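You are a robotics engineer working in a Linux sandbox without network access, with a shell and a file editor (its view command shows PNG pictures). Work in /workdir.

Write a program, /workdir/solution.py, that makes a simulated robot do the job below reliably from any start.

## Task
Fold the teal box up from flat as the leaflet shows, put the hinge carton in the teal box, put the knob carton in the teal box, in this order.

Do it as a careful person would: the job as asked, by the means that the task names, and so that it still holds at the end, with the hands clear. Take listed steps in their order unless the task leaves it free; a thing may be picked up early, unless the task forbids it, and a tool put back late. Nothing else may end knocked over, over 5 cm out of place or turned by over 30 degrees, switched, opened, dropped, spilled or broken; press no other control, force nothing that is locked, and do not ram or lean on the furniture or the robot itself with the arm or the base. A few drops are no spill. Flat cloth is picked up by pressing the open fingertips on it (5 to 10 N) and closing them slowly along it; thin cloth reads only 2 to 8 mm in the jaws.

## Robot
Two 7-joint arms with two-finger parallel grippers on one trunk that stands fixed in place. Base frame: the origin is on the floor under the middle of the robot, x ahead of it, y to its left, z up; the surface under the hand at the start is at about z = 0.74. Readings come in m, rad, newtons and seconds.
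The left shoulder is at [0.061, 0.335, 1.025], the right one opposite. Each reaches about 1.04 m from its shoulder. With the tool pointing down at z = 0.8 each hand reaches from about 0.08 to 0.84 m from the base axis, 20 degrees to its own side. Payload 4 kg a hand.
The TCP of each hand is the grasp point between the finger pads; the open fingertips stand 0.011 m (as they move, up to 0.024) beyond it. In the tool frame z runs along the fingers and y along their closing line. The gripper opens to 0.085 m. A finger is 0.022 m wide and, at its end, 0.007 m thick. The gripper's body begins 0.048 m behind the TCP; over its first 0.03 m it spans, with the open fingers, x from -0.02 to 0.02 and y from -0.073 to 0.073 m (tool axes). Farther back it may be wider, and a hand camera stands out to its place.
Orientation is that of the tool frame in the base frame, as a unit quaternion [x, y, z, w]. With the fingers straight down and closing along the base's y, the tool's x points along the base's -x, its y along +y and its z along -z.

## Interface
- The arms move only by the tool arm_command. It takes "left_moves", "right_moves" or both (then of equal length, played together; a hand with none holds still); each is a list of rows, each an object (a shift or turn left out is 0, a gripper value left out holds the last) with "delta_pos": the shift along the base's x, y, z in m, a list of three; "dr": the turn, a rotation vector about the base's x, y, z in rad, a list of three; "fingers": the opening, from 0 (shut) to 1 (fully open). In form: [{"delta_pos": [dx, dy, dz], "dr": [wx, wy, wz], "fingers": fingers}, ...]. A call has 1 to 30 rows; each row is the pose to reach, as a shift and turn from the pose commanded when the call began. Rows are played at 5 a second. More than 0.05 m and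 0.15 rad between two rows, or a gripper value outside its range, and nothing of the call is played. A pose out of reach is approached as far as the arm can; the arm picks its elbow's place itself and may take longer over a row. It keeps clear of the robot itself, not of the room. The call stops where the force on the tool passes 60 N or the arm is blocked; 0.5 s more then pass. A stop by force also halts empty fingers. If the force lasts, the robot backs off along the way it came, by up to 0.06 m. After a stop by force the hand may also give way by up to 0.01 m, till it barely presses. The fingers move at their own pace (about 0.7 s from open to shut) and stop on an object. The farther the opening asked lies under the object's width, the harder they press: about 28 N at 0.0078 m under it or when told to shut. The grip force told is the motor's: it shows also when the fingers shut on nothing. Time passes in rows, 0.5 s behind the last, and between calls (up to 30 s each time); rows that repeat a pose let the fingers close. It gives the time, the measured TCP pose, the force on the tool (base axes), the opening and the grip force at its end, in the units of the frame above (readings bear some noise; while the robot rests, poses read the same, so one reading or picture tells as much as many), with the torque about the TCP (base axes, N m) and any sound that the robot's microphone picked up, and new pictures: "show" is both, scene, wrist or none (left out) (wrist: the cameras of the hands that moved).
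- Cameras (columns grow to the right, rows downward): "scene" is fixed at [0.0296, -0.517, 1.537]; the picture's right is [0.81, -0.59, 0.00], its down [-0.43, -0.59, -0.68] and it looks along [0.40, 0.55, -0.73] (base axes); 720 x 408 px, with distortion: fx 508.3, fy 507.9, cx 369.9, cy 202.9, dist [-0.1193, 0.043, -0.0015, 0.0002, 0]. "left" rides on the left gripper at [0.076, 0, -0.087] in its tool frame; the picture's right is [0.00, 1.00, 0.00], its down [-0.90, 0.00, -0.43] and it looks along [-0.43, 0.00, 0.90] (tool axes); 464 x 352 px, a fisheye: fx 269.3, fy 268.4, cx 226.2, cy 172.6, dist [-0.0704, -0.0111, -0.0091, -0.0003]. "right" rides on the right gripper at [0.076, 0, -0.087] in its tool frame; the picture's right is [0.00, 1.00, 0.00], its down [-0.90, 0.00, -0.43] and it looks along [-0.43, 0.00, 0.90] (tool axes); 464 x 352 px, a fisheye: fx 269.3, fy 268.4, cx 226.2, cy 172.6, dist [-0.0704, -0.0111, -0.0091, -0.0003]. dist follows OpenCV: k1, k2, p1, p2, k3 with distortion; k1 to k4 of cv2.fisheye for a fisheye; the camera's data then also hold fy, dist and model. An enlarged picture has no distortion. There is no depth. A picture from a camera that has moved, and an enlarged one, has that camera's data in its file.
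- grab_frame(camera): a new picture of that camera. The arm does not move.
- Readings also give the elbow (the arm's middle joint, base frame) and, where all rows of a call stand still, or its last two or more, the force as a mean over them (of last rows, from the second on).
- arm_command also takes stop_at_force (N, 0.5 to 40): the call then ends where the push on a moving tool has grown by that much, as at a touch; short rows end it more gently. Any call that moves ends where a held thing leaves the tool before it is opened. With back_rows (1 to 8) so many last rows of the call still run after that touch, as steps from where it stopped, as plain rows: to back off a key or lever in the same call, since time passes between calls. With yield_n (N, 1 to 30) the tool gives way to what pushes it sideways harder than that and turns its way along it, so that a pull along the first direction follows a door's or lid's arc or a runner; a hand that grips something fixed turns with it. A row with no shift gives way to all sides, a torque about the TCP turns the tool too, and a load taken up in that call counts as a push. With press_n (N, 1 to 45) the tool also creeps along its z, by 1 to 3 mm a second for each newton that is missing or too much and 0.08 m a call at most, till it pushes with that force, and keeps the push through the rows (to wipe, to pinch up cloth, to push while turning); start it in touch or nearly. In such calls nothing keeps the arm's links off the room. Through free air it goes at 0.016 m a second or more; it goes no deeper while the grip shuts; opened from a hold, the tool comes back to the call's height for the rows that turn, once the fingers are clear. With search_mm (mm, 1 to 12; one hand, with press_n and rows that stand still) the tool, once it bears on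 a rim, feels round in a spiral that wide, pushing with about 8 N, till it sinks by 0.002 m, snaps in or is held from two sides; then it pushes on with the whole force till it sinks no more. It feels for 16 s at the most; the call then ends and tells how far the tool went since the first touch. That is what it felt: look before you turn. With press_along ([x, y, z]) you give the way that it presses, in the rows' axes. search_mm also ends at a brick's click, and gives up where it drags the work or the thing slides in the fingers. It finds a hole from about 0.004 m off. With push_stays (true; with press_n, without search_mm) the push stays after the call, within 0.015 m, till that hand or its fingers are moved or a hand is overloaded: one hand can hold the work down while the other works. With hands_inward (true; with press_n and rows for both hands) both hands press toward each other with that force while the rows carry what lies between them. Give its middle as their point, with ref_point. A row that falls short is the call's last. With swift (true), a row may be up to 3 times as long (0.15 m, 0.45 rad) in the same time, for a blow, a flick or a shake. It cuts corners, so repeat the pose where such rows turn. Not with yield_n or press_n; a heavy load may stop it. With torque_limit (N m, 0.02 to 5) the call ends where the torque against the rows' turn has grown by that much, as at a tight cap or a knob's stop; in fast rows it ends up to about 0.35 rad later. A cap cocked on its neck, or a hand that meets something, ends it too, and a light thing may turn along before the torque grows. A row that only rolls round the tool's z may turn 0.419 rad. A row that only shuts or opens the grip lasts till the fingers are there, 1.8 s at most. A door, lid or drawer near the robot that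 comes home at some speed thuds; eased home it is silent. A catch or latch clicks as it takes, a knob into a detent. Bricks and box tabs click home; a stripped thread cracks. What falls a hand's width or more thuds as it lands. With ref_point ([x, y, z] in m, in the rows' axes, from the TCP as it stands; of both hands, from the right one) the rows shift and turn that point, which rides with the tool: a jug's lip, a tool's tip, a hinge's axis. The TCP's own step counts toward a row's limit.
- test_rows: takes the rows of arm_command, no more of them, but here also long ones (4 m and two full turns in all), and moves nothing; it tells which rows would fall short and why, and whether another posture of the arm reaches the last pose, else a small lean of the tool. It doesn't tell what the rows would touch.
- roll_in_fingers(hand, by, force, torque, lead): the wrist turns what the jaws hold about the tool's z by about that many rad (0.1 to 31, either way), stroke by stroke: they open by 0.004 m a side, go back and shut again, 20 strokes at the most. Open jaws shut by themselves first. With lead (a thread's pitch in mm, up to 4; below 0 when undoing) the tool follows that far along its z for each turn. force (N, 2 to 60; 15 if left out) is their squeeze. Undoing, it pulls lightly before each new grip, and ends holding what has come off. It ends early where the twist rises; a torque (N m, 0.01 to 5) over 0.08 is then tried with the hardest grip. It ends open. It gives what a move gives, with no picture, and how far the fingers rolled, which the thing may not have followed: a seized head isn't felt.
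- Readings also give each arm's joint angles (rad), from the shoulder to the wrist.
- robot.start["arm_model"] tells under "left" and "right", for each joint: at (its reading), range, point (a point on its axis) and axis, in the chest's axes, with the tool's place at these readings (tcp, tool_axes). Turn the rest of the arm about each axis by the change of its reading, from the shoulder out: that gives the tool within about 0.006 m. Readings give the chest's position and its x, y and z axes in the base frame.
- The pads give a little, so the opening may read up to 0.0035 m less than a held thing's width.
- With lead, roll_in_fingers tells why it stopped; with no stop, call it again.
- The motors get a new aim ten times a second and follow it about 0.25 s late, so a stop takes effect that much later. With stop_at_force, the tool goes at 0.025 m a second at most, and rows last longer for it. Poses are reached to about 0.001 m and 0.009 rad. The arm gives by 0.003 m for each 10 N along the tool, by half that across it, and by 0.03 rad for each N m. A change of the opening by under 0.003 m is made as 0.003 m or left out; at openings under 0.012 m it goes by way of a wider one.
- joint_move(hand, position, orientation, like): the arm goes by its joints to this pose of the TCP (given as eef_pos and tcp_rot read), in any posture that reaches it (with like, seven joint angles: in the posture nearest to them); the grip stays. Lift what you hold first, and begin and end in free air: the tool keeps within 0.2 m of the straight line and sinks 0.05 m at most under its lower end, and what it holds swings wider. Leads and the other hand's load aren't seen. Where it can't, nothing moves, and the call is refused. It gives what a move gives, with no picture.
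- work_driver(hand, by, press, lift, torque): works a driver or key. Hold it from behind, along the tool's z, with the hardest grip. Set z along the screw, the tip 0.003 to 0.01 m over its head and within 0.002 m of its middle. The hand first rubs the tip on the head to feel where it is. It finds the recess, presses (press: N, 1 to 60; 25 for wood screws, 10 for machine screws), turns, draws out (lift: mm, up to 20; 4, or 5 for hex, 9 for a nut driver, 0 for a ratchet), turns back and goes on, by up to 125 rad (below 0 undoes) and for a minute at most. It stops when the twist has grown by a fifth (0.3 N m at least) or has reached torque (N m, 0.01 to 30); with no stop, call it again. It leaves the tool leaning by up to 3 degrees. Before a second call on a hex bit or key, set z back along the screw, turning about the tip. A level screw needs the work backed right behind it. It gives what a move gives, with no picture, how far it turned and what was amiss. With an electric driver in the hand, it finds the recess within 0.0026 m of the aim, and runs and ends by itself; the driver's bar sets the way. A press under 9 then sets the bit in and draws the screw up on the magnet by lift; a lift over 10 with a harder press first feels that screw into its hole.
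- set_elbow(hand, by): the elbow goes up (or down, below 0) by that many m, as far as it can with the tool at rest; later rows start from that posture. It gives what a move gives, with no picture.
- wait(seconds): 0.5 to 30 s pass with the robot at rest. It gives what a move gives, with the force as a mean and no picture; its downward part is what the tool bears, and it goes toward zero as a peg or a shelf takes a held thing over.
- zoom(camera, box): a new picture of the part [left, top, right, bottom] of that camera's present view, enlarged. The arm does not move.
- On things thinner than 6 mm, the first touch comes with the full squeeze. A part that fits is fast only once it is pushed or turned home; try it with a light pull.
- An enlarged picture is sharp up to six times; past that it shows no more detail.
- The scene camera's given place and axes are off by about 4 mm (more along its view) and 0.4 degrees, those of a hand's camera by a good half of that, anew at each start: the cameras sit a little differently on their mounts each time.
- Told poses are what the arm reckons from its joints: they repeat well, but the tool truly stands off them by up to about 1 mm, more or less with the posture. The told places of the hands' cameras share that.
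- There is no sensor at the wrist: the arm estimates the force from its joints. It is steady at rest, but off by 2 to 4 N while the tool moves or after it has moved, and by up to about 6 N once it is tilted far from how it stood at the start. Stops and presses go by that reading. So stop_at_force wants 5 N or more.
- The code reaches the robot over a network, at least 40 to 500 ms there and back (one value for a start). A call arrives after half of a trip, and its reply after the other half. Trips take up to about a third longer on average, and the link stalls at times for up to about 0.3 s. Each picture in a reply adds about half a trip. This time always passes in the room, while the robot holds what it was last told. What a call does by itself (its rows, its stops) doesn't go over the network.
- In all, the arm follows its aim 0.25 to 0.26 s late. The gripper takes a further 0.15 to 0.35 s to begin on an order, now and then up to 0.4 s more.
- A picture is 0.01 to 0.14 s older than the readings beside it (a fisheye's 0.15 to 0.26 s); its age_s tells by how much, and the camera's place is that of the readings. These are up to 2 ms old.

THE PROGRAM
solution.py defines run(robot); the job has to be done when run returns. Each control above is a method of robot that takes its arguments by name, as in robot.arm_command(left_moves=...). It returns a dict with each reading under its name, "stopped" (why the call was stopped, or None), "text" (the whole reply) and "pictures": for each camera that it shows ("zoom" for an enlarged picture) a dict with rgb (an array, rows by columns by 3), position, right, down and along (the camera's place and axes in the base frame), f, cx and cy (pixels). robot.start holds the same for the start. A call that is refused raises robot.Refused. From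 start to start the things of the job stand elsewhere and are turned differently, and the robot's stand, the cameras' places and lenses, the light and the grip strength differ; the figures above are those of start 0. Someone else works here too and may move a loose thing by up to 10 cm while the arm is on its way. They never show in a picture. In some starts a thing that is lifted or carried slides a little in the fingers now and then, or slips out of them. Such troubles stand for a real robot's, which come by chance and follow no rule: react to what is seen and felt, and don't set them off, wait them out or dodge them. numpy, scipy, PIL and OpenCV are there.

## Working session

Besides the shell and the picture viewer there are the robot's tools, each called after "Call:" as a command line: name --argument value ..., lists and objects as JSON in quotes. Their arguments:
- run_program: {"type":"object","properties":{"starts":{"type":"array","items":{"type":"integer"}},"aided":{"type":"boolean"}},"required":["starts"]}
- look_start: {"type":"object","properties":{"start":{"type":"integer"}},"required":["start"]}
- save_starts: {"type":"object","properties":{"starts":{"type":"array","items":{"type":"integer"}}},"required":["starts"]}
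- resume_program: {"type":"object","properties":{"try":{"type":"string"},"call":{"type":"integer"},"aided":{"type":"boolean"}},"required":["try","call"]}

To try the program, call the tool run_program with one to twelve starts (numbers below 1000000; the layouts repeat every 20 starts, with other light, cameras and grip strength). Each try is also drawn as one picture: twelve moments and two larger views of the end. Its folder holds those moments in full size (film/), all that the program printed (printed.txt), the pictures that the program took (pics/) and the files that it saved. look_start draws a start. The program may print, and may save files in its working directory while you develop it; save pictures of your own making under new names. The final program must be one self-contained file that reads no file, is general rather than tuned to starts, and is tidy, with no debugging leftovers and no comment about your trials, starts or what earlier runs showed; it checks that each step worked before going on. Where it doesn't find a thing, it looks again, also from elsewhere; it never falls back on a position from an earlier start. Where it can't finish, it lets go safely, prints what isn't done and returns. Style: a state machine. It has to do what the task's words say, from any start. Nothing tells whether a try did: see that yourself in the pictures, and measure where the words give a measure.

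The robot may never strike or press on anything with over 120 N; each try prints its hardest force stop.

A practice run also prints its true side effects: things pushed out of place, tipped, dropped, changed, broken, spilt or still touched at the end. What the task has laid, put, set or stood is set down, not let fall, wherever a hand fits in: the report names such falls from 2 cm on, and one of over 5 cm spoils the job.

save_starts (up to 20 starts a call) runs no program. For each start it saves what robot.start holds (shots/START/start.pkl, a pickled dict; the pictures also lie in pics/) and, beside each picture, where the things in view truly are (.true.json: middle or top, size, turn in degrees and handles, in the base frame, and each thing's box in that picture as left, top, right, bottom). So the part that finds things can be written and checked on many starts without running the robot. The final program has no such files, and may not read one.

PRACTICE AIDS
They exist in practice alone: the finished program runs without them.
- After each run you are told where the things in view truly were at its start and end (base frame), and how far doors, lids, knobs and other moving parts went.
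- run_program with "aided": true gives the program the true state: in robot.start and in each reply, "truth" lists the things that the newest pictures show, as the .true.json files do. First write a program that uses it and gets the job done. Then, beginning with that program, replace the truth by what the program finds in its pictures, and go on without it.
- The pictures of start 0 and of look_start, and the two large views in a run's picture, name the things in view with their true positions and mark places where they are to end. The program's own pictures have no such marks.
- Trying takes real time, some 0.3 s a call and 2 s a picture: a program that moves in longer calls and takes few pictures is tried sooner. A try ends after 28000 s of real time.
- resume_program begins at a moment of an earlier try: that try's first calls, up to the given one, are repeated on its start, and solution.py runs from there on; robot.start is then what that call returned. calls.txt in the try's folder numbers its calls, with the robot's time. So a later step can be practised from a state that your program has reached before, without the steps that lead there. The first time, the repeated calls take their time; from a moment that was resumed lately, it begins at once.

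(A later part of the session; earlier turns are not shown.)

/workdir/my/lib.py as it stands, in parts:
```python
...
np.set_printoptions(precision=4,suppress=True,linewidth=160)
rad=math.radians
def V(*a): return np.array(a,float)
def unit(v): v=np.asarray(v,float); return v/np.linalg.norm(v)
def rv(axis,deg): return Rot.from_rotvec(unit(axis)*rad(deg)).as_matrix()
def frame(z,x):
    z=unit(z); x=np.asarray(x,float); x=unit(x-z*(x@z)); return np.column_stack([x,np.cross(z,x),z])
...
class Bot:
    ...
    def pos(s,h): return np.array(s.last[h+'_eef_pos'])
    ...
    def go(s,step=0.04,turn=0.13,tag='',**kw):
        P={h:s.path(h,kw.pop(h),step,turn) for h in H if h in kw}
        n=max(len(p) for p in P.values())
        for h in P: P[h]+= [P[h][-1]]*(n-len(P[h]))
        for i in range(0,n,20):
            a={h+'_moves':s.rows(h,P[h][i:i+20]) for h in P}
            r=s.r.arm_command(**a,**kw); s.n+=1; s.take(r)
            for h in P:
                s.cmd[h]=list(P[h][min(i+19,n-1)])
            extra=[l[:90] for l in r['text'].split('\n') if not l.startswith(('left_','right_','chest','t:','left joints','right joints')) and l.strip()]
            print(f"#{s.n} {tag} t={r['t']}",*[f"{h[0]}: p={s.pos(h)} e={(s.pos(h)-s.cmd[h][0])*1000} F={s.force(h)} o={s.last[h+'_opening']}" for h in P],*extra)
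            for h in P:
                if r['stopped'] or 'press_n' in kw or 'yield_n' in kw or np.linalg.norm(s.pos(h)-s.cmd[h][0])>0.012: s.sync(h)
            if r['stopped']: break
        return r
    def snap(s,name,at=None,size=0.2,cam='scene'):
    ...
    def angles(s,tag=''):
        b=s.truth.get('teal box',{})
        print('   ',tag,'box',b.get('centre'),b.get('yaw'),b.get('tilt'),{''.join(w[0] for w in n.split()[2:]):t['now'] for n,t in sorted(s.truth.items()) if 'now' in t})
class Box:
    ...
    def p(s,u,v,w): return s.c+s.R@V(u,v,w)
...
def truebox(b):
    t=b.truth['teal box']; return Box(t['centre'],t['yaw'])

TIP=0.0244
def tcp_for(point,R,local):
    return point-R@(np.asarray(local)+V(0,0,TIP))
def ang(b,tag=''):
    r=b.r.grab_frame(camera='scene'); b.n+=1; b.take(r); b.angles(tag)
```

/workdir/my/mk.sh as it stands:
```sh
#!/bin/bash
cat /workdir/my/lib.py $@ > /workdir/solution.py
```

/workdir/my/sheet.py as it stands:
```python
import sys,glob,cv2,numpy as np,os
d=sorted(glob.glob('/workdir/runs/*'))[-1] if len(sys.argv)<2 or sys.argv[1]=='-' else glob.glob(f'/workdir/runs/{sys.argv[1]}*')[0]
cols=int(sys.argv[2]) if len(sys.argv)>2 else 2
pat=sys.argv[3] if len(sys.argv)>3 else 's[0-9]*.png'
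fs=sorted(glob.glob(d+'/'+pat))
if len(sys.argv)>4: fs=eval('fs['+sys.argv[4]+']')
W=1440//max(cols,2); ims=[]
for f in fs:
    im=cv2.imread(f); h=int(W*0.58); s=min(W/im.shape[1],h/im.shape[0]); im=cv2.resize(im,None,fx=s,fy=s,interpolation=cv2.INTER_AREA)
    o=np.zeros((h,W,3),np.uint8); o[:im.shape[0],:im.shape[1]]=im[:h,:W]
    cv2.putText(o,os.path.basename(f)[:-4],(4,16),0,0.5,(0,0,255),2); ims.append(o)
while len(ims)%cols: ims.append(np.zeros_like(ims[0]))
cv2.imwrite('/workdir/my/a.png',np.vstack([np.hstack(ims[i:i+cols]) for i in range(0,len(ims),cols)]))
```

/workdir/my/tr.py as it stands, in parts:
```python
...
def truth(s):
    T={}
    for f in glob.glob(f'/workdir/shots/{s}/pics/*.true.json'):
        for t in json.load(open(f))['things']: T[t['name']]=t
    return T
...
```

Call:
run_program --starts '[2]' --aided true

```text
start 2: the program ran to its end; ended at 29 s after 18 calls; force stops 0; side effects: kit box is still touched; picture: runs/004_start2/film.png
truly, at the start (base frame, m): teal box middle [0.441, 0.123, 0.741], turned 83.0 degrees; hinge carton middle [0.36, 0.434, 0.754], turned 170.0 degrees; teal box inside top [0.437, 0.123, 0.743], turned 83.0 degrees; knob carton middle [0.429, -0.259, 0.754], turned -113.0 degrees; teal box left front ear middle [0.521, -0.023, 0.741], turned to 0.0 degrees (shut 90.0, open 0.0); teal box left inner wall middle [0.416, -0.085, 0.741], turned to 0.0 degrees (shut 90.0, open 0.0); teal box left wall top middle [0.42, -0.051, 0.741], turned to 0.0 degrees (shut 90.0, open 0.0); teal box right wall top middle [0.462, 0.296, 0.741], turned to 0.0 degrees (shut 90.0, open 0.0); teal box right outer wall middle [0.458, 0.262, 0.741], turned to 0.0 degrees (shut 90.0, open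 0.0); teal box left outer wall middle [0.424, -0.016, 0.741], turned to 0.0 degrees (shut 90.0, open 0.0); teal box right inner wall middle [0.466, 0.33, 0.741], turned to 0.0 degrees (shut 90.0, open 0.0); leaflet middle [0.717, 0.064, 0.873], turned -100.0 degrees; teal box right front ear middle [0.554, 0.245, 0.741], turned to 0.0 degrees (shut 90.0, open 0.0); teal box right back ear middle [0.361, 0.268, 0.741], turned to 0.0 degrees (shut 90.0, open 0.0); teal box front wall middle [0.539, 0.111, 0.741], turned to 0.0 degrees (shut 90.0, open 0.0); teal box left back ear middle [0.329, 0.001, 0.741], turned to 0.0 degrees (shut 90.0, open 0.0)
truly, at the end (base frame, m): teal box middle [0.441, 0.123, 0.741], turned 83.0 degrees; hinge carton middle [0.36, 0.434, 0.754], turned 170.0 degrees; teal box inside top [0.437, 0.123, 0.743], turned 83.0 degrees; knob carton middle [0.429, -0.259, 0.754], turned -113.0 degrees; teal box right outer wall middle [0.458, 0.262, 0.741], turned to 0.0 degrees (shut 90.0, open 0.0); teal box right front ear middle [0.554, 0.245, 0.742], turned to 0.0 degrees (shut 90.0, open 0.0); teal box back wall middle [0.344, 0.135, 0.742], turned to 0.0 degrees (shut 90.0, open 0.0); teal box right wall top middle [0.462, 0.296, 0.741], turned to -0.0 degrees (shut 90.0, open 0.0); teal box front wall middle [0.539, 0.111, 0.742], turned to 0.0 degrees (shut 90.0, open 0.0); teal box left back ear middle [0.329, 0.001, 0.742], turned to 0.0 degrees (shut 90.0, open 0.0); teal box right back ear middle [0.361, 0.268, 0.742], turned to 0.0 degrees (shut 90.0, open 0.0); teal box right inner wall middle [0.466, 0.33, 0.741], turned to 0.0 degrees (shut 90.0, open 0.0); teal box left outer wall middle [0.424, -0.016, 0.741], turned to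 -0.0 degrees (shut 90.0, open 0.0); teal box left wall top middle [0.42, -0.051, 0.741], turned to 0.0 degrees (shut 90.0, open 0.0); teal box left inner wall middle [0.416, -0.085, 0.741], turned to 0.0 degrees (shut 90.0, open 0.0); teal box left front ear middle [0.521, -0.023, 0.742], turned to 0.0 degrees (shut 90.0, open 0.0)
truly, parts that move: teal box left front ear turns from 90 (shut) to 0 (open) degrees: 0 at the start, 0 to 0 on the way, 0 at the end; teal box left inner wall turns from 90 (shut) to 0 (open) degrees: 0 at the start, 0 to 0 on the way, 0 at the end; teal box left wall top turns from 90 (shut) to 0 (open) degrees: 0 at the start, 0 to 0 on the way, 0 at the end; teal box right wall top turns from 90 (shut) to 0 (open) degrees: 0 at the start, 0 to 0 on the way, -0 at the end; teal box right outer wall turns from 90 (shut) to 0 (open) degrees: 0 at the start, 0 to 0 on the way, 0 at the end; teal box left outer wall turns from 90 (shut) to 0 (open) degrees: 0 at the start, 0 to 0 on the way, -0 at the end; teal box right inner wall turns from 90 (shut) to 0 (open) degrees: 0 at the start, 0 to 0 on the way, 0 at the end; teal box right front ear turns from 90 (shut) to 0 (open) degrees: 0 at the start, 0 to 0 on the way, 0 at the end
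#1  t=3.0 l: p=[0.4689 0.1902 0.7752] e=[-0.5191 -0.1451 -0.1824] F=[ 1.8 -0.3  1.6] o=0.0 r: p=[0.2836 0.082  0.7742] e=[-0.2134  0.1505 -0.2   ] F=[ 2.3 -0.2  0.1] o=0.0
#2  t=4.3 l: p=[0.4692 0.1906 0.7667] e=[-0.2191  0.2549  2.3176] F=[2.3 0.4 4.7] o=0.0 r: p=[0.2837 0.0821 0.7655] e=[-0.1134  0.2505  0.6   ] F=[ 1.7 -0.7  0.4] o=0.0
#3  t=5.9 r: p=[0.2945 0.0805 0.7651] e=[ 0.2649 -0.0699  0.2   ] F=[ 0.5  0.2 -1.1] o=0.0
     box [0.441, 0.123, 0.741] 83.0 0 {'bw': 0.0, 'fw': 0.0, 'lbe': 0.0, 'lfe': 0.0, 'liw': -0.0, 'low': -0.0, 'lwt': -0.0, 'rbe': 0.0, 'rfe': 0.0, 'riw': -0.0, 'row': 0.0, 'rwt': -0.0}
#5  t=7.3 r: p=[0.2952 0.0801 0.7759] e=[ 0.0149 -0.3532  0.1836] F=[ 2.4 -1.2 -1.8] o=0.0
    a10 box [0.441, 0.123, 0.741] 83.0 0 {'bw': 0.0, 'fw': 0.0, 'lbe': 0.0, 'lfe': 0.0, 'liw': 0.0, 'low': -0.0, 'lwt': -0.0, 'rbe': 0.0, 'rfe': 0.0, 'riw': -0.0, 'row': 0.0, 'rwt': -0.0}
#7  t=9.6 r: p=[0.3027 0.0791 0.7952] e=[ 0.0874 -0.4412 -0.0889] F=[-0.7 -1.7 -2.5] o=0.0
    a30 box [0.441, 0.123, 0.741] 83.0 0 {'bw': 0.0, 'fw': 0.0, 'lbe': 0.0, 'lfe': 0.0, 'liw': 0.0, 'low': -0.0, 'lwt': 0.0, 'rbe': 0.0, 'rfe': 0.0, 'riw': -0.0, 'row': 0.0, 'rwt': -0.0}
#9  t=11.8 r: p=[0.3167 0.0775 0.8101] e=[ 0.1283 -0.3273  0.0256] F=[ 0.7 -1.  -1.1] o=0.0
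    a50 box [0.441, 0.123, 0.741] 83.0 0 {'bw': 0.0, 'fw': 0.0, 'lbe': 0.0, 'lfe': 0.0, 'liw': 0.0, 'low': -0.0, 'lwt': 0.0, 'rbe': 0.0, 'rfe': 0.0, 'riw': -0.0, 'row': 0.0, 'rwt': -0.0}
#11  t=14.1 r: p=[0.3355 0.0751 0.8184] e=[ 0.1211 -0.4181  0.3487] F=[ 0.7  0.2 -1.2] o=0.0
    a70 box [0.441, 0.123, 0.741] 83.0 0 {'bw': 0.0, 'fw': 0.0, 'lbe': 0.0, 'lfe': 0.0, 'liw': 0.0, 'low': -0.0, 'lwt': 0.0, 'rbe': 0.0, 'rfe': 0.0, 'riw': -0.0, 'row': 0.0, 'rwt': -0.0}
#13  t=16.4 r: p=[0.3566 0.0727 0.8182] e=[-0.1655 -0.1921  0.3   ] F=[ 0.4 -0.7 -0.6] o=0.0
    a90 box [0.441, 0.123, 0.741] 83.0 0 {'bw': 0.0, 'fw': 0.0, 'lbe': 0.0, 'lfe': 0.0, 'liw': 0.0, 'low': -0.0, 'lwt': 0.0, 'rbe': 0.0, 'rfe': 0.0, 'riw': 0.0, 'row': 0.0, 'rwt': -0.0}
#15  t=18.4 r: p=[0.3035 0.0792 0.8244] e=[-0.1643 -0.2121  0.    ] F=[ 2.4 -1.7 -0.9] o=0.0
    rel box [0.441, 0.123, 0.741] 83.0 0 {'bw': 0.0, 'fw': 0.0, 'lbe': 0.0, 'lfe': 0.0, 'liw': 0.0, 'low': -0.0, 'lwt': 0.0, 'rbe': 0.0, 'rfe': 0.0, 'riw': 0.0, 'row': 0.0, 'rwt': -0.0}
     box [0.441, 0.123, 0.741] 83.0 0 {'bw': 0.0, 'fw': 0.0, 'lbe': 0.0, 'lfe': 0.0, 'liw': 0.0, 'low': -0.0, 'lwt': 0.0, 'rbe': 0.0, 'rfe': 0.0, 'riw': 0.0, 'row': 0.0, 'rwt': -0.0}
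```

```bash
cd /workdir; head -8 $(ls -d runs/* | tail -1)/printed.txt; python3 my/sheet.py - 3
```

```text
#1  t=3.0 l: p=[0.4689 0.1902 0.7752] e=[-0.5191 -0.1451 -0.1824] F=[ 1.8 -0.3  1.6] o=0.0 r: p=[0.2836 0.082  0.7742] e=[-0.2134  0.1505 -0.2   ] F=[ 2.3 -0.2  0.1] o=0.0
#2  t=4.3 l: p=[0.4692 0.1906 0.7667] e=[-0.2191  0.2549  2.3176] F=[2.3 0.4 4.7] o=0.0 r: p=[0.2837 0.0821 0.7655] e=[-0.1134  0.2505  0.6   ] F=[ 1.7 -0.7  0.4] o=0.0
#3  t=5.9 r: p=[0.2945 0.0805 0.7651] e=[ 0.2649 -0.0699  0.2   ] F=[ 0.5  0.2 -1.1] o=0.0
     box [0.441, 0.123, 0.741] 83.0 0 {'bw': 0.0, 'fw': 0.0, 'lbe': 0.0, 'lfe': 0.0, 'liw': -0.0, 'low': -0.0, 'lwt': -0.0, 'rbe': 0.0, 'rfe': 0.0, 'riw': -0.0, 'row': 0.0, 'rwt': -0.0}
#5  t=7.3 r: p=[0.2952 0.0801 0.7759] e=[ 0.0149 -0.3532  0.1836] F=[ 2.4 -1.2 -1.8] o=0.0
    a10 box [0.441, 0.123, 0.741] 83.0 0 {'bw': 0.0, 'fw': 0.0, 'lbe': 0.0, 'lfe': 0.0, 'liw': 0.0, 'low': -0.0, 'lwt': -0.0, 'rbe': 0.0, 'rfe': 0.0, 'riw': -0.0, 'row': 0.0, 'rwt': -0.0}
#7  t=9.6 r: p=[0.3027 0.0791 0.7952] e=[ 0.0874 -0.4412 -0.0889] F=[-0.7 -1.7 -2.5] o=0.0
    a30 box [0.441, 0.123, 0.741] 83.0 0 {'bw': 0.0, 'fw': 0.0, 'lbe': 0.0, 'lfe': 0.0, 'liw': 0.0, 'low': -0.0, 'lwt': 0.0, 'rbe': 0.0, 'rfe': 0.0, 'riw': -0.0, 'row': 0.0, 'rwt': -0.0}
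```

View /workdir/my/a.png

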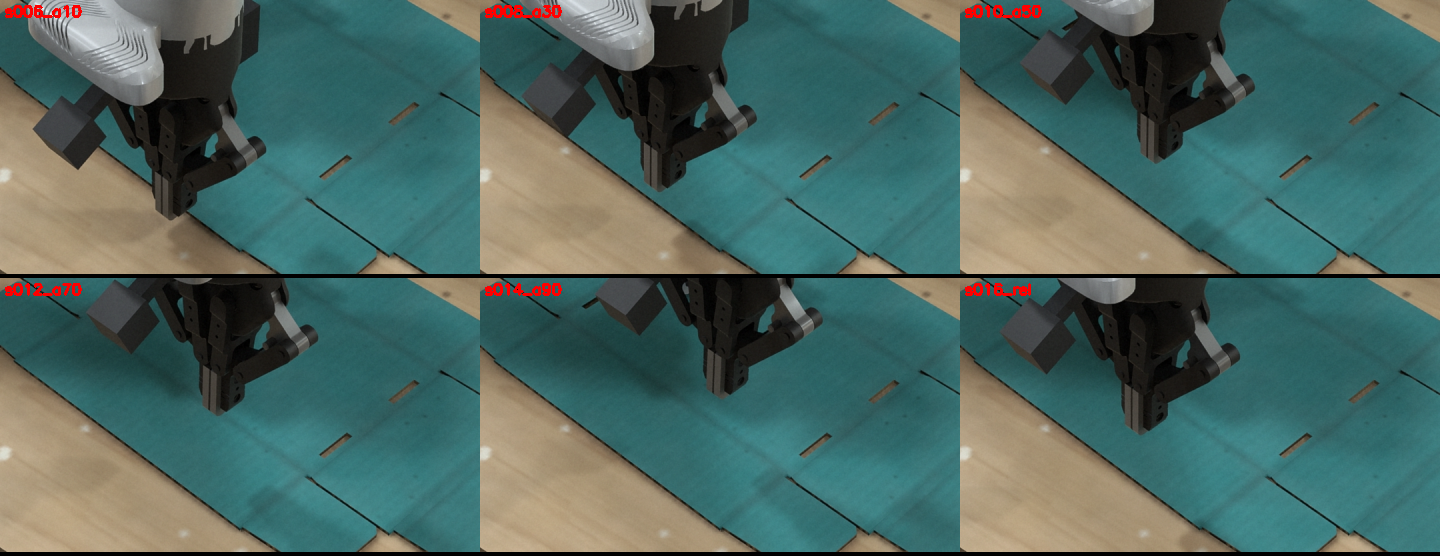

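```bash
cd /workdir; python3 - <<'E'
s=open('my/lib.py').read()
s=s.replace("rad=math.radians\n","rad=math.radians\n_log=open('log.txt','w')\ndef print(*a): _log.write(' '.join(str(x) for x in a)+'\\n'); _log.flush()\n")
s=s.replace("e={(s.pos(h)-s.cmd[h][0])*1000}","e={((s.pos(h)-s.cmd[h][0])*1000).round(1)}")
s=s.replace("""{''.join(w[0] for w in n.split()[2:]):t['now'] for n,t in sorted(s.truth.items()) if 'now' in t})""","""*[''.join(w[0] for w in n.split()[2:])+'=%d'%t['now'] for n,t in sorted(s.truth.items()) if 'now' in t and abs(t['now'])>0.5])""")
open('my/lib.py','w').write(s)
E
cat > my/last.sh <<'E'
#!/bin/bash
d=$(ls -d /workdir/runs/* | tail -1); cat $d/log.txt | ${1:-cat}; python3 /workdir/my/sheet.py - ${2:-3}
E
chmod +x my/last.sh
cat > my/e.py <<'E'
def run(robot):
    b=Bot(robot); B=truebox(b)
    RL=frame(B.d(-0.3,0,-1),B.d(0,1,0)); RR=frame(B.d(0,0,-1),B.d(0,1,0))
    e=lambda v,w: tcp_for(B.p(-0.06,v,w),RR,(-0.011,0,0))
    hp=lambda w: tcp_for(B.p(0.07,-0.02,w),RL,(0,0.007,0))
    b.go(left=[(hp(.05),RL,0),(hp(.01),)],right=[(e(.14,.05),RR,0),(e(.14,.01),)])
    b.go(left=[(hp(-.006),)]*3,right=[(e(.14,.0005),)]*3,step=.004)
    for v in (.132,.130,.129,.128,.127,.126,.125):
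        b.go(right=[(e(v,.0005),)]*2,step=.003,tag=str(v))
    ang(b)
    L=0.0585
    for a0,a1 in ((0,10),(10,30),(30,50),(50,70),(70,90)):
        b.go(right=[(e(.0665+L*math.cos(rad(a)),.0005+L*math.sin(rad(a))-0.01*(a/90)**2),) for a in np.arange(a0+2.5,a1+.1,2.5)])
        b.snap(f'a{a1}',B.p(-.06,.08,.03),.15)
    b.go(right=[(e(.12,.06),)],step=.01)
    b.snap(f'rel',B.p(-.06,.08,.03),.15)
    robot.wait(seconds=10); ang(b)
E
my/mk.sh my/e.py
```

```text
(no output)
```

Call:
run_program --starts '[2]' --aided true

```text
start 2: the program ran to its end; ended at 35 s after 24 calls; force stops 0; side effects: kit box is still touched; picture: runs/005_start2/film.png
truly, at the start (base frame, m): teal box middle [0.441, 0.123, 0.741], turned 83.0 degrees; hinge carton middle [0.36, 0.434, 0.754], turned 170.0 degrees; teal box inside top [0.437, 0.123, 0.743], turned 83.0 degrees; knob carton middle [0.429, -0.259, 0.754], turned -113.0 degrees; teal box left front ear middle [0.521, -0.023, 0.741], turned to 0.0 degrees (shut 90.0, open 0.0); teal box left inner wall middle [0.416, -0.085, 0.741], turned to 0.0 degrees (shut 90.0, open 0.0); teal box left wall top middle [0.42, -0.051, 0.741], turned to 0.0 degrees (shut 90.0, open 0.0); teal box right wall top middle [0.462, 0.296, 0.741], turned to 0.0 degrees (shut 90.0, open 0.0); teal box right outer wall middle [0.458, 0.262, 0.741], turned to 0.0 degrees (shut 90.0, open 0.0); teal box left outer wall middle [0.424, -0.016, 0.741], turned to 0.0 degrees (shut 90.0, open 0.0); teal box right inner wall middle [0.466, 0.33, 0.741], turned to 0.0 degrees (shut 90.0, open 0.0); leaflet middle [0.717, 0.064, 0.873], turned -100.0 degrees; teal box right front ear middle [0.554, 0.245, 0.741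], turned to 0.0 degrees (shut 90.0, open 0.0); teal box right back ear middle [0.361, 0.268, 0.741], turned to 0.0 degrees (shut 90.0, open 0.0); teal box front wall middle [0.539, 0.111, 0.741], turned to 0.0 degrees (shut 90.0, open 0.0); teal box left back ear middle [0.329, 0.001, 0.741], turned to 0.0 degrees (shut 90.0, open 0.0)
truly, at the end (base frame, m): teal box middle [0.443, 0.122, 0.741], turned 84.0 degrees; hinge carton middle [0.36, 0.434, 0.754], turned 170.0 degrees; teal box inside top [0.439, 0.123, 0.743], turned 84.0 degrees; knob carton middle [0.429, -0.259, 0.754], turned -113.0 degrees; teal box right outer wall middle [0.458, 0.261, 0.742], turned to 0.0 degrees (shut 90.0, open 0.0); teal box right front ear middle [0.554, 0.246, 0.742], turned to 0.0 degrees (shut 90.0, open 0.0); teal box back wall middle [0.345, 0.133, 0.742], turned to 0.1 degrees (shut 90.0, open 0.0); teal box front wall middle [0.541, 0.111, 0.742], turned to 0.0 degrees (shut 90.0, open 0.0); teal box right wall top middle [0.462, 0.296, 0.742], turned to -0.0 degrees (shut 90.0, open 0.0); teal box left back ear middle [0.332, -0.002, 0.742], turned to 0.0 degrees (shut 90.0, open 0.0); teal box right back ear middle [0.361, 0.267, 0.742], turned to 0.0 degrees (shut 90.0, open 0.0); teal box right inner wall middle [0.466, 0.33, 0.742], turned to -0.0 degrees (shut 90.0, open 0.0); teal box left outer wall middle [0.428, -0.017, 0.741], turned to -0.0 degrees (shut 90.0, open 0.0); teal box left wall top middle [0.424, -0.052, 0.741], turned to 0.0 degrees (shut 90.0, open 0.0); teal box left inner wall middle [0.42, -0.086, 0.741], turned to -0.0 degrees (shut 90.0, open 0.0); teal box left front ear middle [0.525, -0.022, 0.742], turned to 0.0 degrees (shut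 90.0, open 0.0)
truly, parts that move: teal box left front ear turns from 90 (shut) to 0 (open) degrees: 0 at the start, 0 to 0 on the way, 0 at the end; teal box left inner wall turns from 90 (shut) to 0 (open) degrees: 0 at the start, 0 to 0 on the way, -0 at the end; teal box left wall top turns from 90 (shut) to 0 (open) degrees: 0 at the start, 0 to 0 on the way, 0 at the end; teal box right wall top turns from 90 (shut) to 0 (open) degrees: 0 at the start, 0 to 0 on the way, -0 at the end; teal box right outer wall turns from 90 (shut) to 0 (open) degrees: 0 at the start, 0 to 0 on the way, 0 at the end; teal box left outer wall turns from 90 (shut) to 0 (open) degrees: 0 at the start, 0 to 0 on the way, -0 at the end; teal box right inner wall turns from 90 (shut) to 0 (open) degrees: 0 at the start, 0 to 0 on the way, -0 at the end; teal box right front ear turns from 90 (shut) to 0 (open) degrees: 0 at the start, 0 to 0 on the way, 0 at the end
```

```bash
cd /workdir; my/last.sh
```

```text
#1  t=3.0 l: p=[0.4693 0.19   0.7755] e=[-0.1 -0.3  0.1] F=[ 2.4 -0.5  0.9] o=0.0 r: p=[0.2834 0.0812 0.7745] e=[-0.4 -0.6  0.1] F=[2.5 0.3 0.2] o=0.0
#2  t=4.9 l: p=[0.4696 0.1902 0.7661] e=[ 0.2 -0.1  6.7] F=[-0.6  1.2 15.4] o=0.0 r: p=[0.2839 0.0819 0.7654] e=[0.1 0.1 0.5] F=[ 2.4 -0.7 -0.5] o=0.0
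#3 0.132 t=6.3 r: p=[0.2915 0.0807 0.7649] e=[-0.3 -0.2  0. ] F=[ 1.  -0.3 -0.6] o=0.0
#4 0.13 t=7.2 r: p=[0.2934 0.0806 0.7651] e=[-0.3 -0.   0.2] F=[ 1.7 -0.9 -0.4] o=0.0
#5 0.129 t=8.2 r: p=[0.2946 0.0803 0.7652] e=[-0.1 -0.2  0.3] F=[ 0.9 -1.3 -0.1] o=0.0
#6 0.128 t=9.2 r: p=[0.2947 0.0801 0.7651] e=[-1.  -0.3  0.2] F=[-1.4 -1.3  0. ] o=0.0
#7 0.127 t=10.1 r: p=[0.2954 0.0808 0.7652] e=[-1.3  0.5  0.3] F=[-1.7 -1.4  0.1] o=0.0
#8 0.126 t=11.1 r: p=[0.297  0.0805 0.7651] e=[-0.7  0.4  0.2] F=[-0.7 -0.8 -0.6] o=0.0
#9 0.125 t=12.0 r: p=[0.2971 0.0804 0.7651] e=[-1.6  0.4  0.2] F=[-1.4 -0.7 -0.7] o=0.0
     box [0.443, 0.122, 0.741] 84.0 0
#11  t=13.4 r: p=[0.2996 0.0796 0.775 ] e=[ 0.  -0.3  0.1] F=[ 1.7 -2.  -2. ] o=0.0
    a10 box [0.443, 0.122, 0.741] 84.0 0
#13  t=15.7 r: p=[0.3063 0.0791 0.7929] e=[-0.2  0.  -0.1] F=[ 0.7  0.1 -2.3] o=0.0
    a30 box [0.443, 0.122, 0.741] 84.0 0
#15  t=17.9 r: p=[0.3195 0.0777 0.8068] e=[0.1 0.2 0.2] F=[ 0.5 -0.7 -0.9] o=0.0
    a50 box [0.443, 0.122, 0.741] 84.0 0
#17  t=20.3 r: p=[0.3372 0.0752 0.8136] e=[ 0.3 -0.1 -0.2] F=[ 1.6  0.2 -1.5] o=0.0
    a70 box [0.443, 0.122, 0.741] 84.0 0
#19  t=22.6 r: p=[0.357  0.0727 0.8137] e=[ 0.2 -0.2  0.3] F=[ 1.2  0.5 -1.8] o=0.0
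    a90 box [0.443, 0.122, 0.741] 84.0 0
#21  t=24.5 r: p=[0.304 0.08  0.825] e=[0.3 0.6 0.6] F=[ 2.3 -0.9 -2.2] o=0.0
    rel box [0.443, 0.122, 0.741] 84.0 0
     box [0.443, 0.122, 0.741] 84.0 0
```

View /workdir/my/a.png

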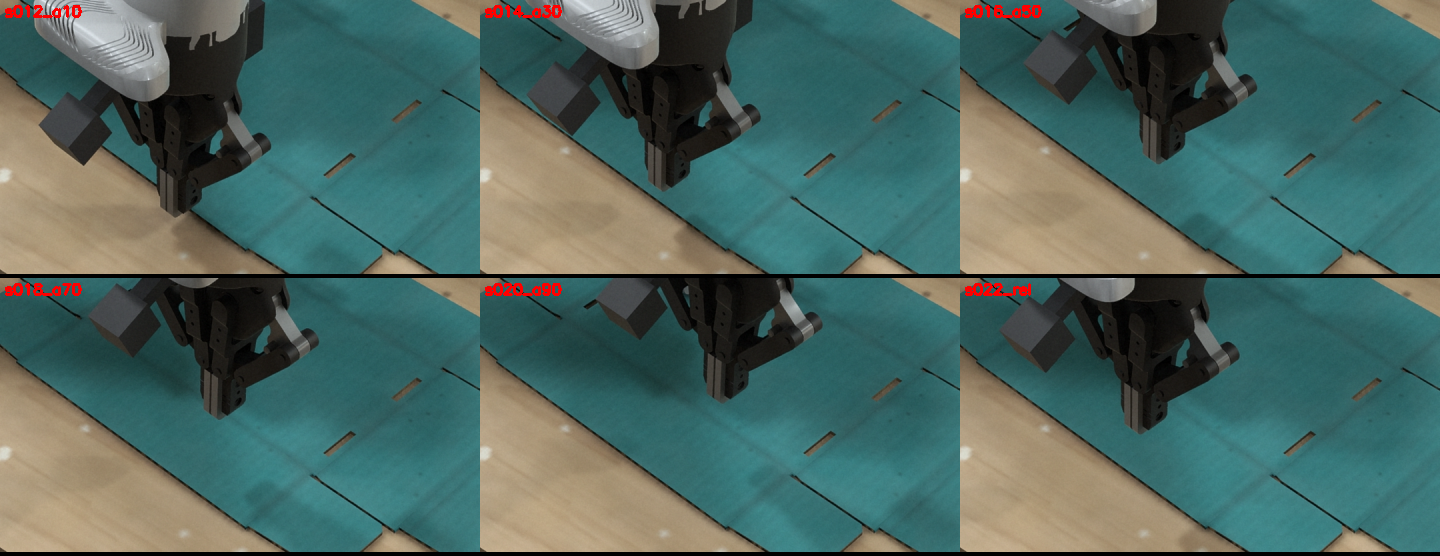

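```bash
cd /workdir; cat > my/e.py <<'E'
def run(robot):
    b=Bot(robot); B=truebox(b)
    RL=frame(B.d(-0.4,0.15,-1),B.d(0,1,0)); RR=frame(B.d(0,0,-1),B.d(0,1,0))
    e=lambda v,w: tcp_for(B.p(0,v,w),RR,(-0.011,0,0))
    hp=lambda w: tcp_for(B.p(0,-0.05,w),RL,(-0.011,0.007,0))
    b.go(left=[(hp(.05),RL,0),(hp(.01),)],right=[(e(.14,.05),RR,0),(e(.14,.01),)])
    b.go(left=[(hp(-.008),)]*3,right=[(e(.14,.0005),)]*3,step=.004)
    for v in (.132,.129,.127,.125):
        b.go(right=[(e(v,.0005),)]*2,step=.003,tag=str(v))
    ang(b)
    L=0.0585
    for a0,a1 in ((0,5),(5,10),(10,30),(30,50),(50,70),(70,90)):
        b.go(right=[(e(.0665+L*math.cos(rad(a)),.0005+L*math.sin(rad(a))-0.01*(a/90)**2),) for a in np.arange(a0+2.5,a1+.1,2.5)])
        if a1>5: b.snap(f'a{a1}',B.p(0,.08,.03),.15)
        else: ang(b)
    b.go(right=[(e(.12,.06),)],step=.01)
    b.snap(f'rel',B.p(0,.08,.03),.15)
    robot.wait(seconds=10); ang(b)
E
my/mk.sh my/e.py
```

```text
(no output)
```

Call:
run_program --starts '[2]' --aided true

```text
start 2: the program ran to its end; ended at 33 s after 23 calls; force stops 0; side effects: kit box is still touched; picture: runs/006_start2/film.png
truly, at the start (base frame, m): teal box middle [0.441, 0.123, 0.741], turned 83.0 degrees; hinge carton middle [0.36, 0.434, 0.754], turned 170.0 degrees; teal box inside top [0.437, 0.123, 0.743], turned 83.0 degrees; knob carton middle [0.429, -0.259, 0.754], turned -113.0 degrees; teal box left front ear middle [0.521, -0.023, 0.741], turned to 0.0 degrees (shut 90.0, open 0.0); teal box left inner wall middle [0.416, -0.085, 0.741], turned to 0.0 degrees (shut 90.0, open 0.0); teal box left wall top middle [0.42, -0.051, 0.741], turned to 0.0 degrees (shut 90.0, open 0.0); teal box right wall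 top middle [0.462, 0.296, 0.741], turned to 0.0 degrees (shut 90.0, open 0.0); teal box right outer wall middle [0.458, 0.262, 0.741], turned to 0.0 degrees (shut 90.0, open 0.0); teal box left outer wall middle [0.424, -0.016, 0.741], turned to 0.0 degrees (shut 90.0, open 0.0); teal box right inner wall middle [0.466, 0.33, 0.741], turned to 0.0 degrees (shut 90.0, open 0.0); leaflet middle [0.717, 0.064, 0.873], turned -100.0 degrees; teal box right front ear middle [0.554, 0.245, 0.741], turned to 0.0 degrees (shut 90.0, open 0.0); teal box right back ear middle [0.361, 0.268, 0.741], turned to 0.0 degrees (shut 90.0, open 0.0); teal box front wall middle [0.539, 0.111, 0.741], turned to 0.0 degrees (shut 90.0, open 0.0); teal box left back ear middle [0.329, 0.001, 0.741], turned to 0.0 degrees (shut 90.0, open 0.0)
truly, at the end (base frame, m): teal box middle [0.443, 0.122, 0.741], turned 83.0 degrees; hinge carton middle [0.36, 0.434, 0.754], turned 170.0 degrees; teal box inside top [0.439, 0.123, 0.743], turned 83.0 degrees; knob carton middle [0.429, -0.259, 0.754], turned -113.0 degrees; teal box front wall middle [0.54, 0.11, 0.742], turned to 0.0 degrees (shut 90.0, open 0.0); teal box back wall middle [0.345, 0.134, 0.742], turned to 0.1 degrees (shut 90.0, open 0.0); teal box right front ear middle [0.555, 0.244, 0.742], turned to 0.0 degrees (shut 90.0, open 0.0); teal box right outer wall middle [0.46, 0.261, 0.742], turned to 0.0 degrees (shut 90.0, open 0.0); teal box left front ear middle [0.522, -0.023, 0.742], turned to 0.0 degrees (shut 90.0, open 0.0); teal box left outer wall middle [0.426, -0.017, 0.742], turned to 0.0 degrees (shut 90.0, open 0.0); teal box right back ear middle [0.363, 0.268, 0.742], turned to 0.0 degrees (shut 90.0, open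 0.0); teal box left back ear middle [0.33, 0.0, 0.742], turned to 0.0 degrees (shut 90.0, open 0.0); teal box right wall top middle [0.464, 0.296, 0.742], turned to -0.0 degrees (shut 90.0, open 0.0); teal box left wall top middle [0.421, -0.051, 0.742], turned to -0.0 degrees (shut 90.0, open 0.0); teal box right inner wall middle [0.468, 0.33, 0.742], turned to -0.0 degrees (shut 90.0, open 0.0); teal box left inner wall middle [0.417, -0.085, 0.742], turned to -0.0 degrees (shut 90.0, open 0.0)
truly, parts that move: teal box left front ear turns from 90 (shut) to 0 (open) degrees: 0 at the start, 0 to 0 on the way, 0 at the end; teal box left inner wall turns from 90 (shut) to 0 (open) degrees: 0 at the start, 0 to 0 on the way, -0 at the end; teal box left wall top turns from 90 (shut) to 0 (open) degrees: 0 at the start, 0 to 0 on the way, -0 at the end; teal box right wall top turns from 90 (shut) to 0 (open) degrees: 0 at the start, 0 to 0 on the way, -0 at the end; teal box right outer wall turns from 90 (shut) to 0 (open) degrees: 0 at the start, 0 to 0 on the way, 0 at the end; teal box left outer wall turns from 90 (shut) to 0 (open) degrees: 0 at the start, 0 to 0 on the way, 0 at the end; teal box right inner wall turns from 90 (shut) to 0 (open) degrees: 0 at the start, 0 to 0 on the way, -0 at the end; teal box right front ear turns from 90 (shut) to 0 (open) degrees: 0 at the start, 0 to 0 on the way, 0 at the end
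```

```bash
cd /workdir; my/last.sh
```

```text
#1  t=3.1 l: p=[0.4834 0.1208 0.7764] e=[-0.1 -0.  -0. ] F=[ 1.9 -0.1  0.9] o=0.0 r: p=[0.291  0.141  0.7738] e=[-0.1 -0.4 -0.6] F=[ 2.2  0.  -0.2] o=0.0
#2  t=5.1 l: p=[0.4836 0.1209 0.7665] e=[0.1 0.1 8.1] F=[-1.2  2.8 16.7] o=0.0 r: p=[0.2915 0.1411 0.7653] e=[ 0.4 -0.3  0.4] F=[ 2.  -0.6 -0.4] o=0.0
#3 0.132 t=6.4 r: p=[0.2982 0.1405 0.765 ] e=[-0.9  0.1  0.1] F=[ 0.1 -0.7  0. ] o=0.0
#4 0.129 t=7.4 r: p=[0.3019 0.1403 0.7649] e=[-0.1  0.2  0. ] F=[ 0.4 -1.2 -0.4] o=0.0
#5 0.127 t=8.3 r: p=[0.3022 0.1399 0.7649] e=[-1.8  0.1  0. ] F=[-1.6 -0.6 -0.6] o=0.0
#6 0.125 t=9.3 r: p=[0.3033 0.14   0.7651] e=[-2.7  0.4  0.2] F=[-3.6 -1.3 -0.2] o=0.0
     box [0.442, 0.122, 0.741] 83.0 0
#8  t=10.3 r: p=[0.3065 0.1392 0.7702] e=[ 0.3 -0.3  0.2] F=[ 1.7 -1.  -0.4] o=0.0
     box [0.443, 0.122, 0.741] 83.0 0
#10  t=11.4 r: p=[0.3069 0.1402 0.7754] e=[0.  0.7 0.5] F=[ 1.6 -0.9 -0.9] o=0.0
    a10 box [0.443, 0.122, 0.741] 83.0 0
#12  t=13.6 r: p=[0.3133 0.1389 0.793 ] e=[-0.5  0.3 -0. ] F=[ 1.3 -1.2 -1.5] o=0.0
    a30 box [0.443, 0.122, 0.741] 83.0 0
#14  t=15.9 r: p=[0.3268 0.1371 0.8071] e=[0.  0.1 0.5] F=[ 1.  -0.3 -1.8] o=0.0
    a50 box [0.443, 0.122, 0.741] 83.0 0
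#16  t=18.1 r: p=[0.3445 0.1345 0.8136] e=[ 0.3 -0.4 -0.2] F=[ 0.8 -0.8 -0.5] o=0.0
    a70 box [0.443, 0.122, 0.741] 83.0 0
#18  t=20.4 r: p=[0.3644 0.1323 0.8137] e=[ 0.3 -0.1  0.3] F=[ 1.8  0.4 -1.5] o=0.0
    a90 box [0.443, 0.122, 0.741] 83.0 0
#20  t=22.3 r: p=[0.311  0.1393 0.8248] e=[0.  0.3 0.4] F=[ 2.3  0.1 -1.8] o=0.0
    rel box [0.443, 0.122, 0.741] 83.0 0
     box [0.443, 0.122, 0.741] 83.0 0
```

View /workdir/my/a.png

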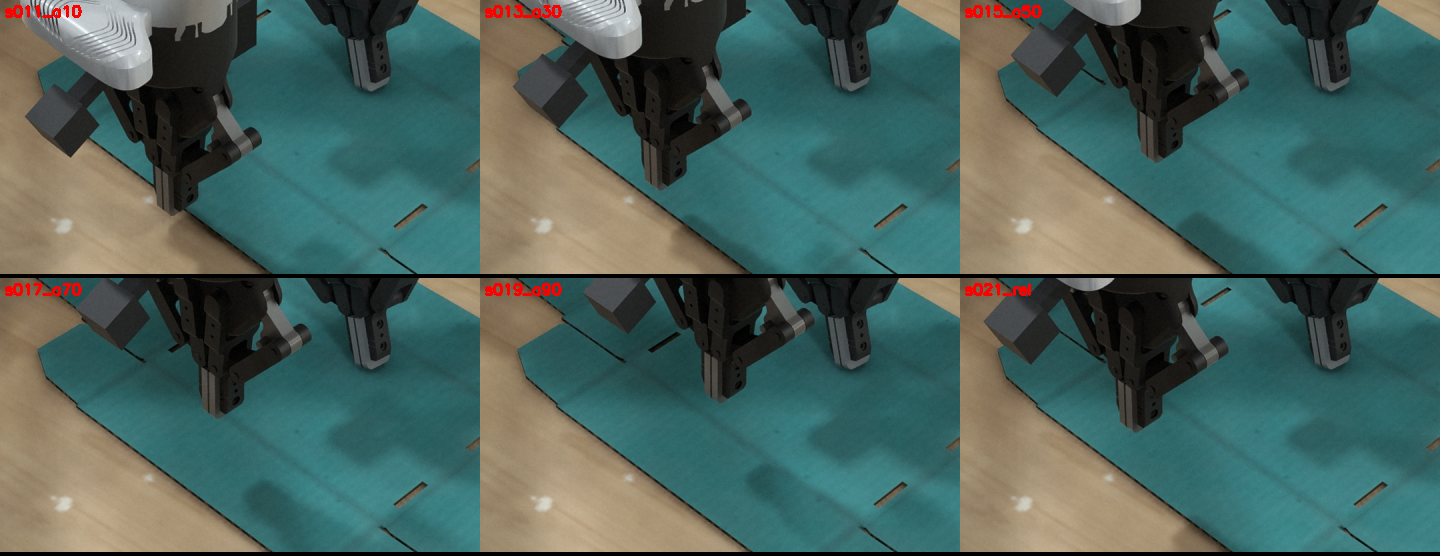

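```bash
cd /workdir; cat > my/e.py <<'E'
def run(robot):
    b=Bot(robot); B=truebox(b)
    RL=frame(B.d(-0.4,0.15,-1),B.d(0,1,0))
    hp=lambda w: tcp_for(B.p(0,-0.05,w),RL,(-0.011,0.007,0))
    RR=frame(B.d(0,0,-1),B.d(0,1,0))
    b.go(left=[(hp(.05),RL,0),(hp(.01),)],right=[(B.p(0,.16,.08),RR,0)])
    b.go(left=[(hp(-.012),)]*3,step=.004)
    for face,tilt,depth in (('side',0,.010),('side',5,.005),('side',5,.010),('back',0,.005),('back',10,.005),('back',10,.010),('back',20,.005),('pad',0,.005),('pad',10,.005),('pad',20,.008)):
        B=truebox(b); t=rad(tilt); z=B.d(0,-math.sin(t),-math.cos(t))
        if face=='side': RR=frame(z,B.d(0,1,0)); loc=V(-.011,0,0); lift=.022*math.sin(t); f=0
        elif face=='back': RR=frame(z,B.d(-1,0,0)); s=np.sign(RR[:,1]@B.d(0,-1,0)); loc=V(0,s*.007,0); lift=.014*math.sin(t); f=0
        else: RR=frame(z,B.d(-1,0,0)); s=np.sign(RR[:,1]@B.d(0,1,0)); loc=V(0,s*.0425,.011-TIP); lift=.007*math.sin(t); f=1
        if face=='pad' and tilt>0:
            pass
        e=lambda v,w: tcp_for(B.p(0,v,w+lift),RR,loc)
        if face=='pad' and tilt>0:
            f=.2; loc=V(0,s*.0085,-.0005)
            if tilt==10: continue
        b.go(right=[(e(.14,.03),RR,f),(e(.14,.01),)],tag=f'{face} {tilt} {depth}')
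        b.go(right=[(e(.14,.0003),)]*2+[(e(.13-depth,.0003),)]*3,step=.004)
        for h in (.003,.010):
            b.go(right=[(e(.13-depth,h),)]*2,step=.001)
            if h>.005: b.snap(f'{face}{tilt}_{depth}',B.p(0,.12,.01),.07)
            else: ang(b)
        b.go(right=[(e(.145,.012),),(e(.145,.03),)],step=.01); ang(b)
E
my/mk.sh my/e.py
```

```text
(no output)
```

Call:
run_program --starts '[2]' --aided true

```text
start 2: the program ran to its end; ended at 94 s after 74 calls; force stops 0; side effects: kit box is still touched; picture: runs/007_start2/film.png
truly, at the start (base frame, m): teal box middle [0.441, 0.123, 0.741], turned 83.0 degrees; hinge carton middle [0.36, 0.434, 0.754], turned 170.0 degrees; teal box inside top [0.437, 0.123, 0.743], turned 83.0 degrees; knob carton middle [0.429, -0.259, 0.754], turned -113.0 degrees; teal box left front ear middle [0.521, -0.023, 0.741], turned to 0.0 degrees (shut 90.0, open 0.0); teal box left inner wall middle [0.416, -0.085, 0.741], turned to 0.0 degrees (shut 90.0, open 0.0); teal box left wall top middle [0.42, -0.051, 0.741], turned to 0.0 degrees (shut 90.0, open 0.0); teal box right wall top middle [0.462, 0.296, 0.741], turned to 0.0 degrees (shut 90.0, open 0.0); teal box right outer wall middle [0.458, 0.262, 0.741], turned to 0.0 degrees (shut 90.0, open 0.0); teal box left outer wall middle [0.424, -0.016, 0.741], turned to 0.0 degrees (shut 90.0, open 0.0); teal box right inner wall middle [0.466, 0.33, 0.741], turned to 0.0 degrees (shut 90.0, open 0.0); leaflet middle [0.717, 0.064, 0.873], turned -100.0 degrees; teal box right front ear middle [0.554, 0.245, 0.741], turned to 0.0 degrees (shut 90.0, open 0.0); teal box right back ear middle [0.361, 0.268, 0.741], turned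 to 0.0 degrees (shut 90.0, open 0.0); teal box front wall middle [0.539, 0.111, 0.741], turned to 0.0 degrees (shut 90.0, open 0.0); teal box left back ear middle [0.329, 0.001, 0.741], turned to 0.0 degrees (shut 90.0, open 0.0)
truly, at the end (base frame, m): teal box middle [0.446, 0.122, 0.741], turned 83.0 degrees; hinge carton middle [0.36, 0.434, 0.754], turned 170.0 degrees; teal box inside top [0.442, 0.122, 0.743], turned 83.0 degrees; knob carton middle [0.429, -0.259, 0.754], turned -113.0 degrees; teal box front wall middle [0.543, 0.11, 0.742], turned to 0.0 degrees (shut 90.0, open 0.0); teal box back wall middle [0.349, 0.134, 0.741], turned to -0.0 degrees (shut 90.0, open 0.0); teal box right outer wall middle [0.463, 0.261, 0.742], turned to 0.0 degrees (shut 90.0, open 0.0); teal box right front ear middle [0.559, 0.244, 0.742], turned to 0.0 degrees (shut 90.0, open 0.0); teal box left outer wall middle [0.429, -0.017, 0.742], turned to 0.0 degrees (shut 90.0, open 0.0); teal box left front ear middle [0.525, -0.024, 0.742], turned to 0.0 degrees (shut 90.0, open 0.0); teal box left back ear middle [0.333, 0.0, 0.742], turned to 0.0 degrees (shut 90.0, open 0.0); teal box right back ear middle [0.367, 0.268, 0.742], turned to 0.0 degrees (shut 90.0, open 0.0); teal box right wall top middle [0.468, 0.295, 0.742], turned to -0.0 degrees (shut 90.0, open 0.0); teal box left wall top middle [0.424, -0.052, 0.742], turned to -0.0 degrees (shut 90.0, open 0.0); teal box right inner wall middle [0.472, 0.329, 0.742], turned to -0.0 degrees (shut 90.0, open 0.0); teal box left inner wall middle [0.42, -0.086, 0.742], turned to -0.0 degrees (shut 90.0, open 0.0)
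truly, parts that move: teal box left front ear turns from 90 (shut) to 0 (open) degrees: 0 at the start, 0 to 0 on the way, 0 at the end; teal box left inner wall turns from 90 (shut) to 0 (open) degrees: 0 at the start, 0 to 0 on the way, -0 at the end; teal box left wall top turns from 90 (shut) to 0 (open) degrees: 0 at the start, 0 to 0 on the way, -0 at the end; teal box right wall top turns from 90 (shut) to 0 (open) degrees: 0 at the start, 0 to 0 on the way, -0 at the end; teal box right outer wall turns from 90 (shut) to 0 (open) degrees: 0 at the start, 0 to 0 on the way, 0 at the end; teal box left outer wall turns from 90 (shut) to 0 (open) degrees: 0 at the start, 0 to 0 on the way, 0 at the end; teal box right inner wall turns from 90 (shut) to 0 (open) degrees: 0 at the start, 0 to 0 on the way, -0 at the end; teal box right front ear turns from 90 (shut) to 0 (open) degrees: 0 at the start, 0 to 0 on the way, 0 at the end
```

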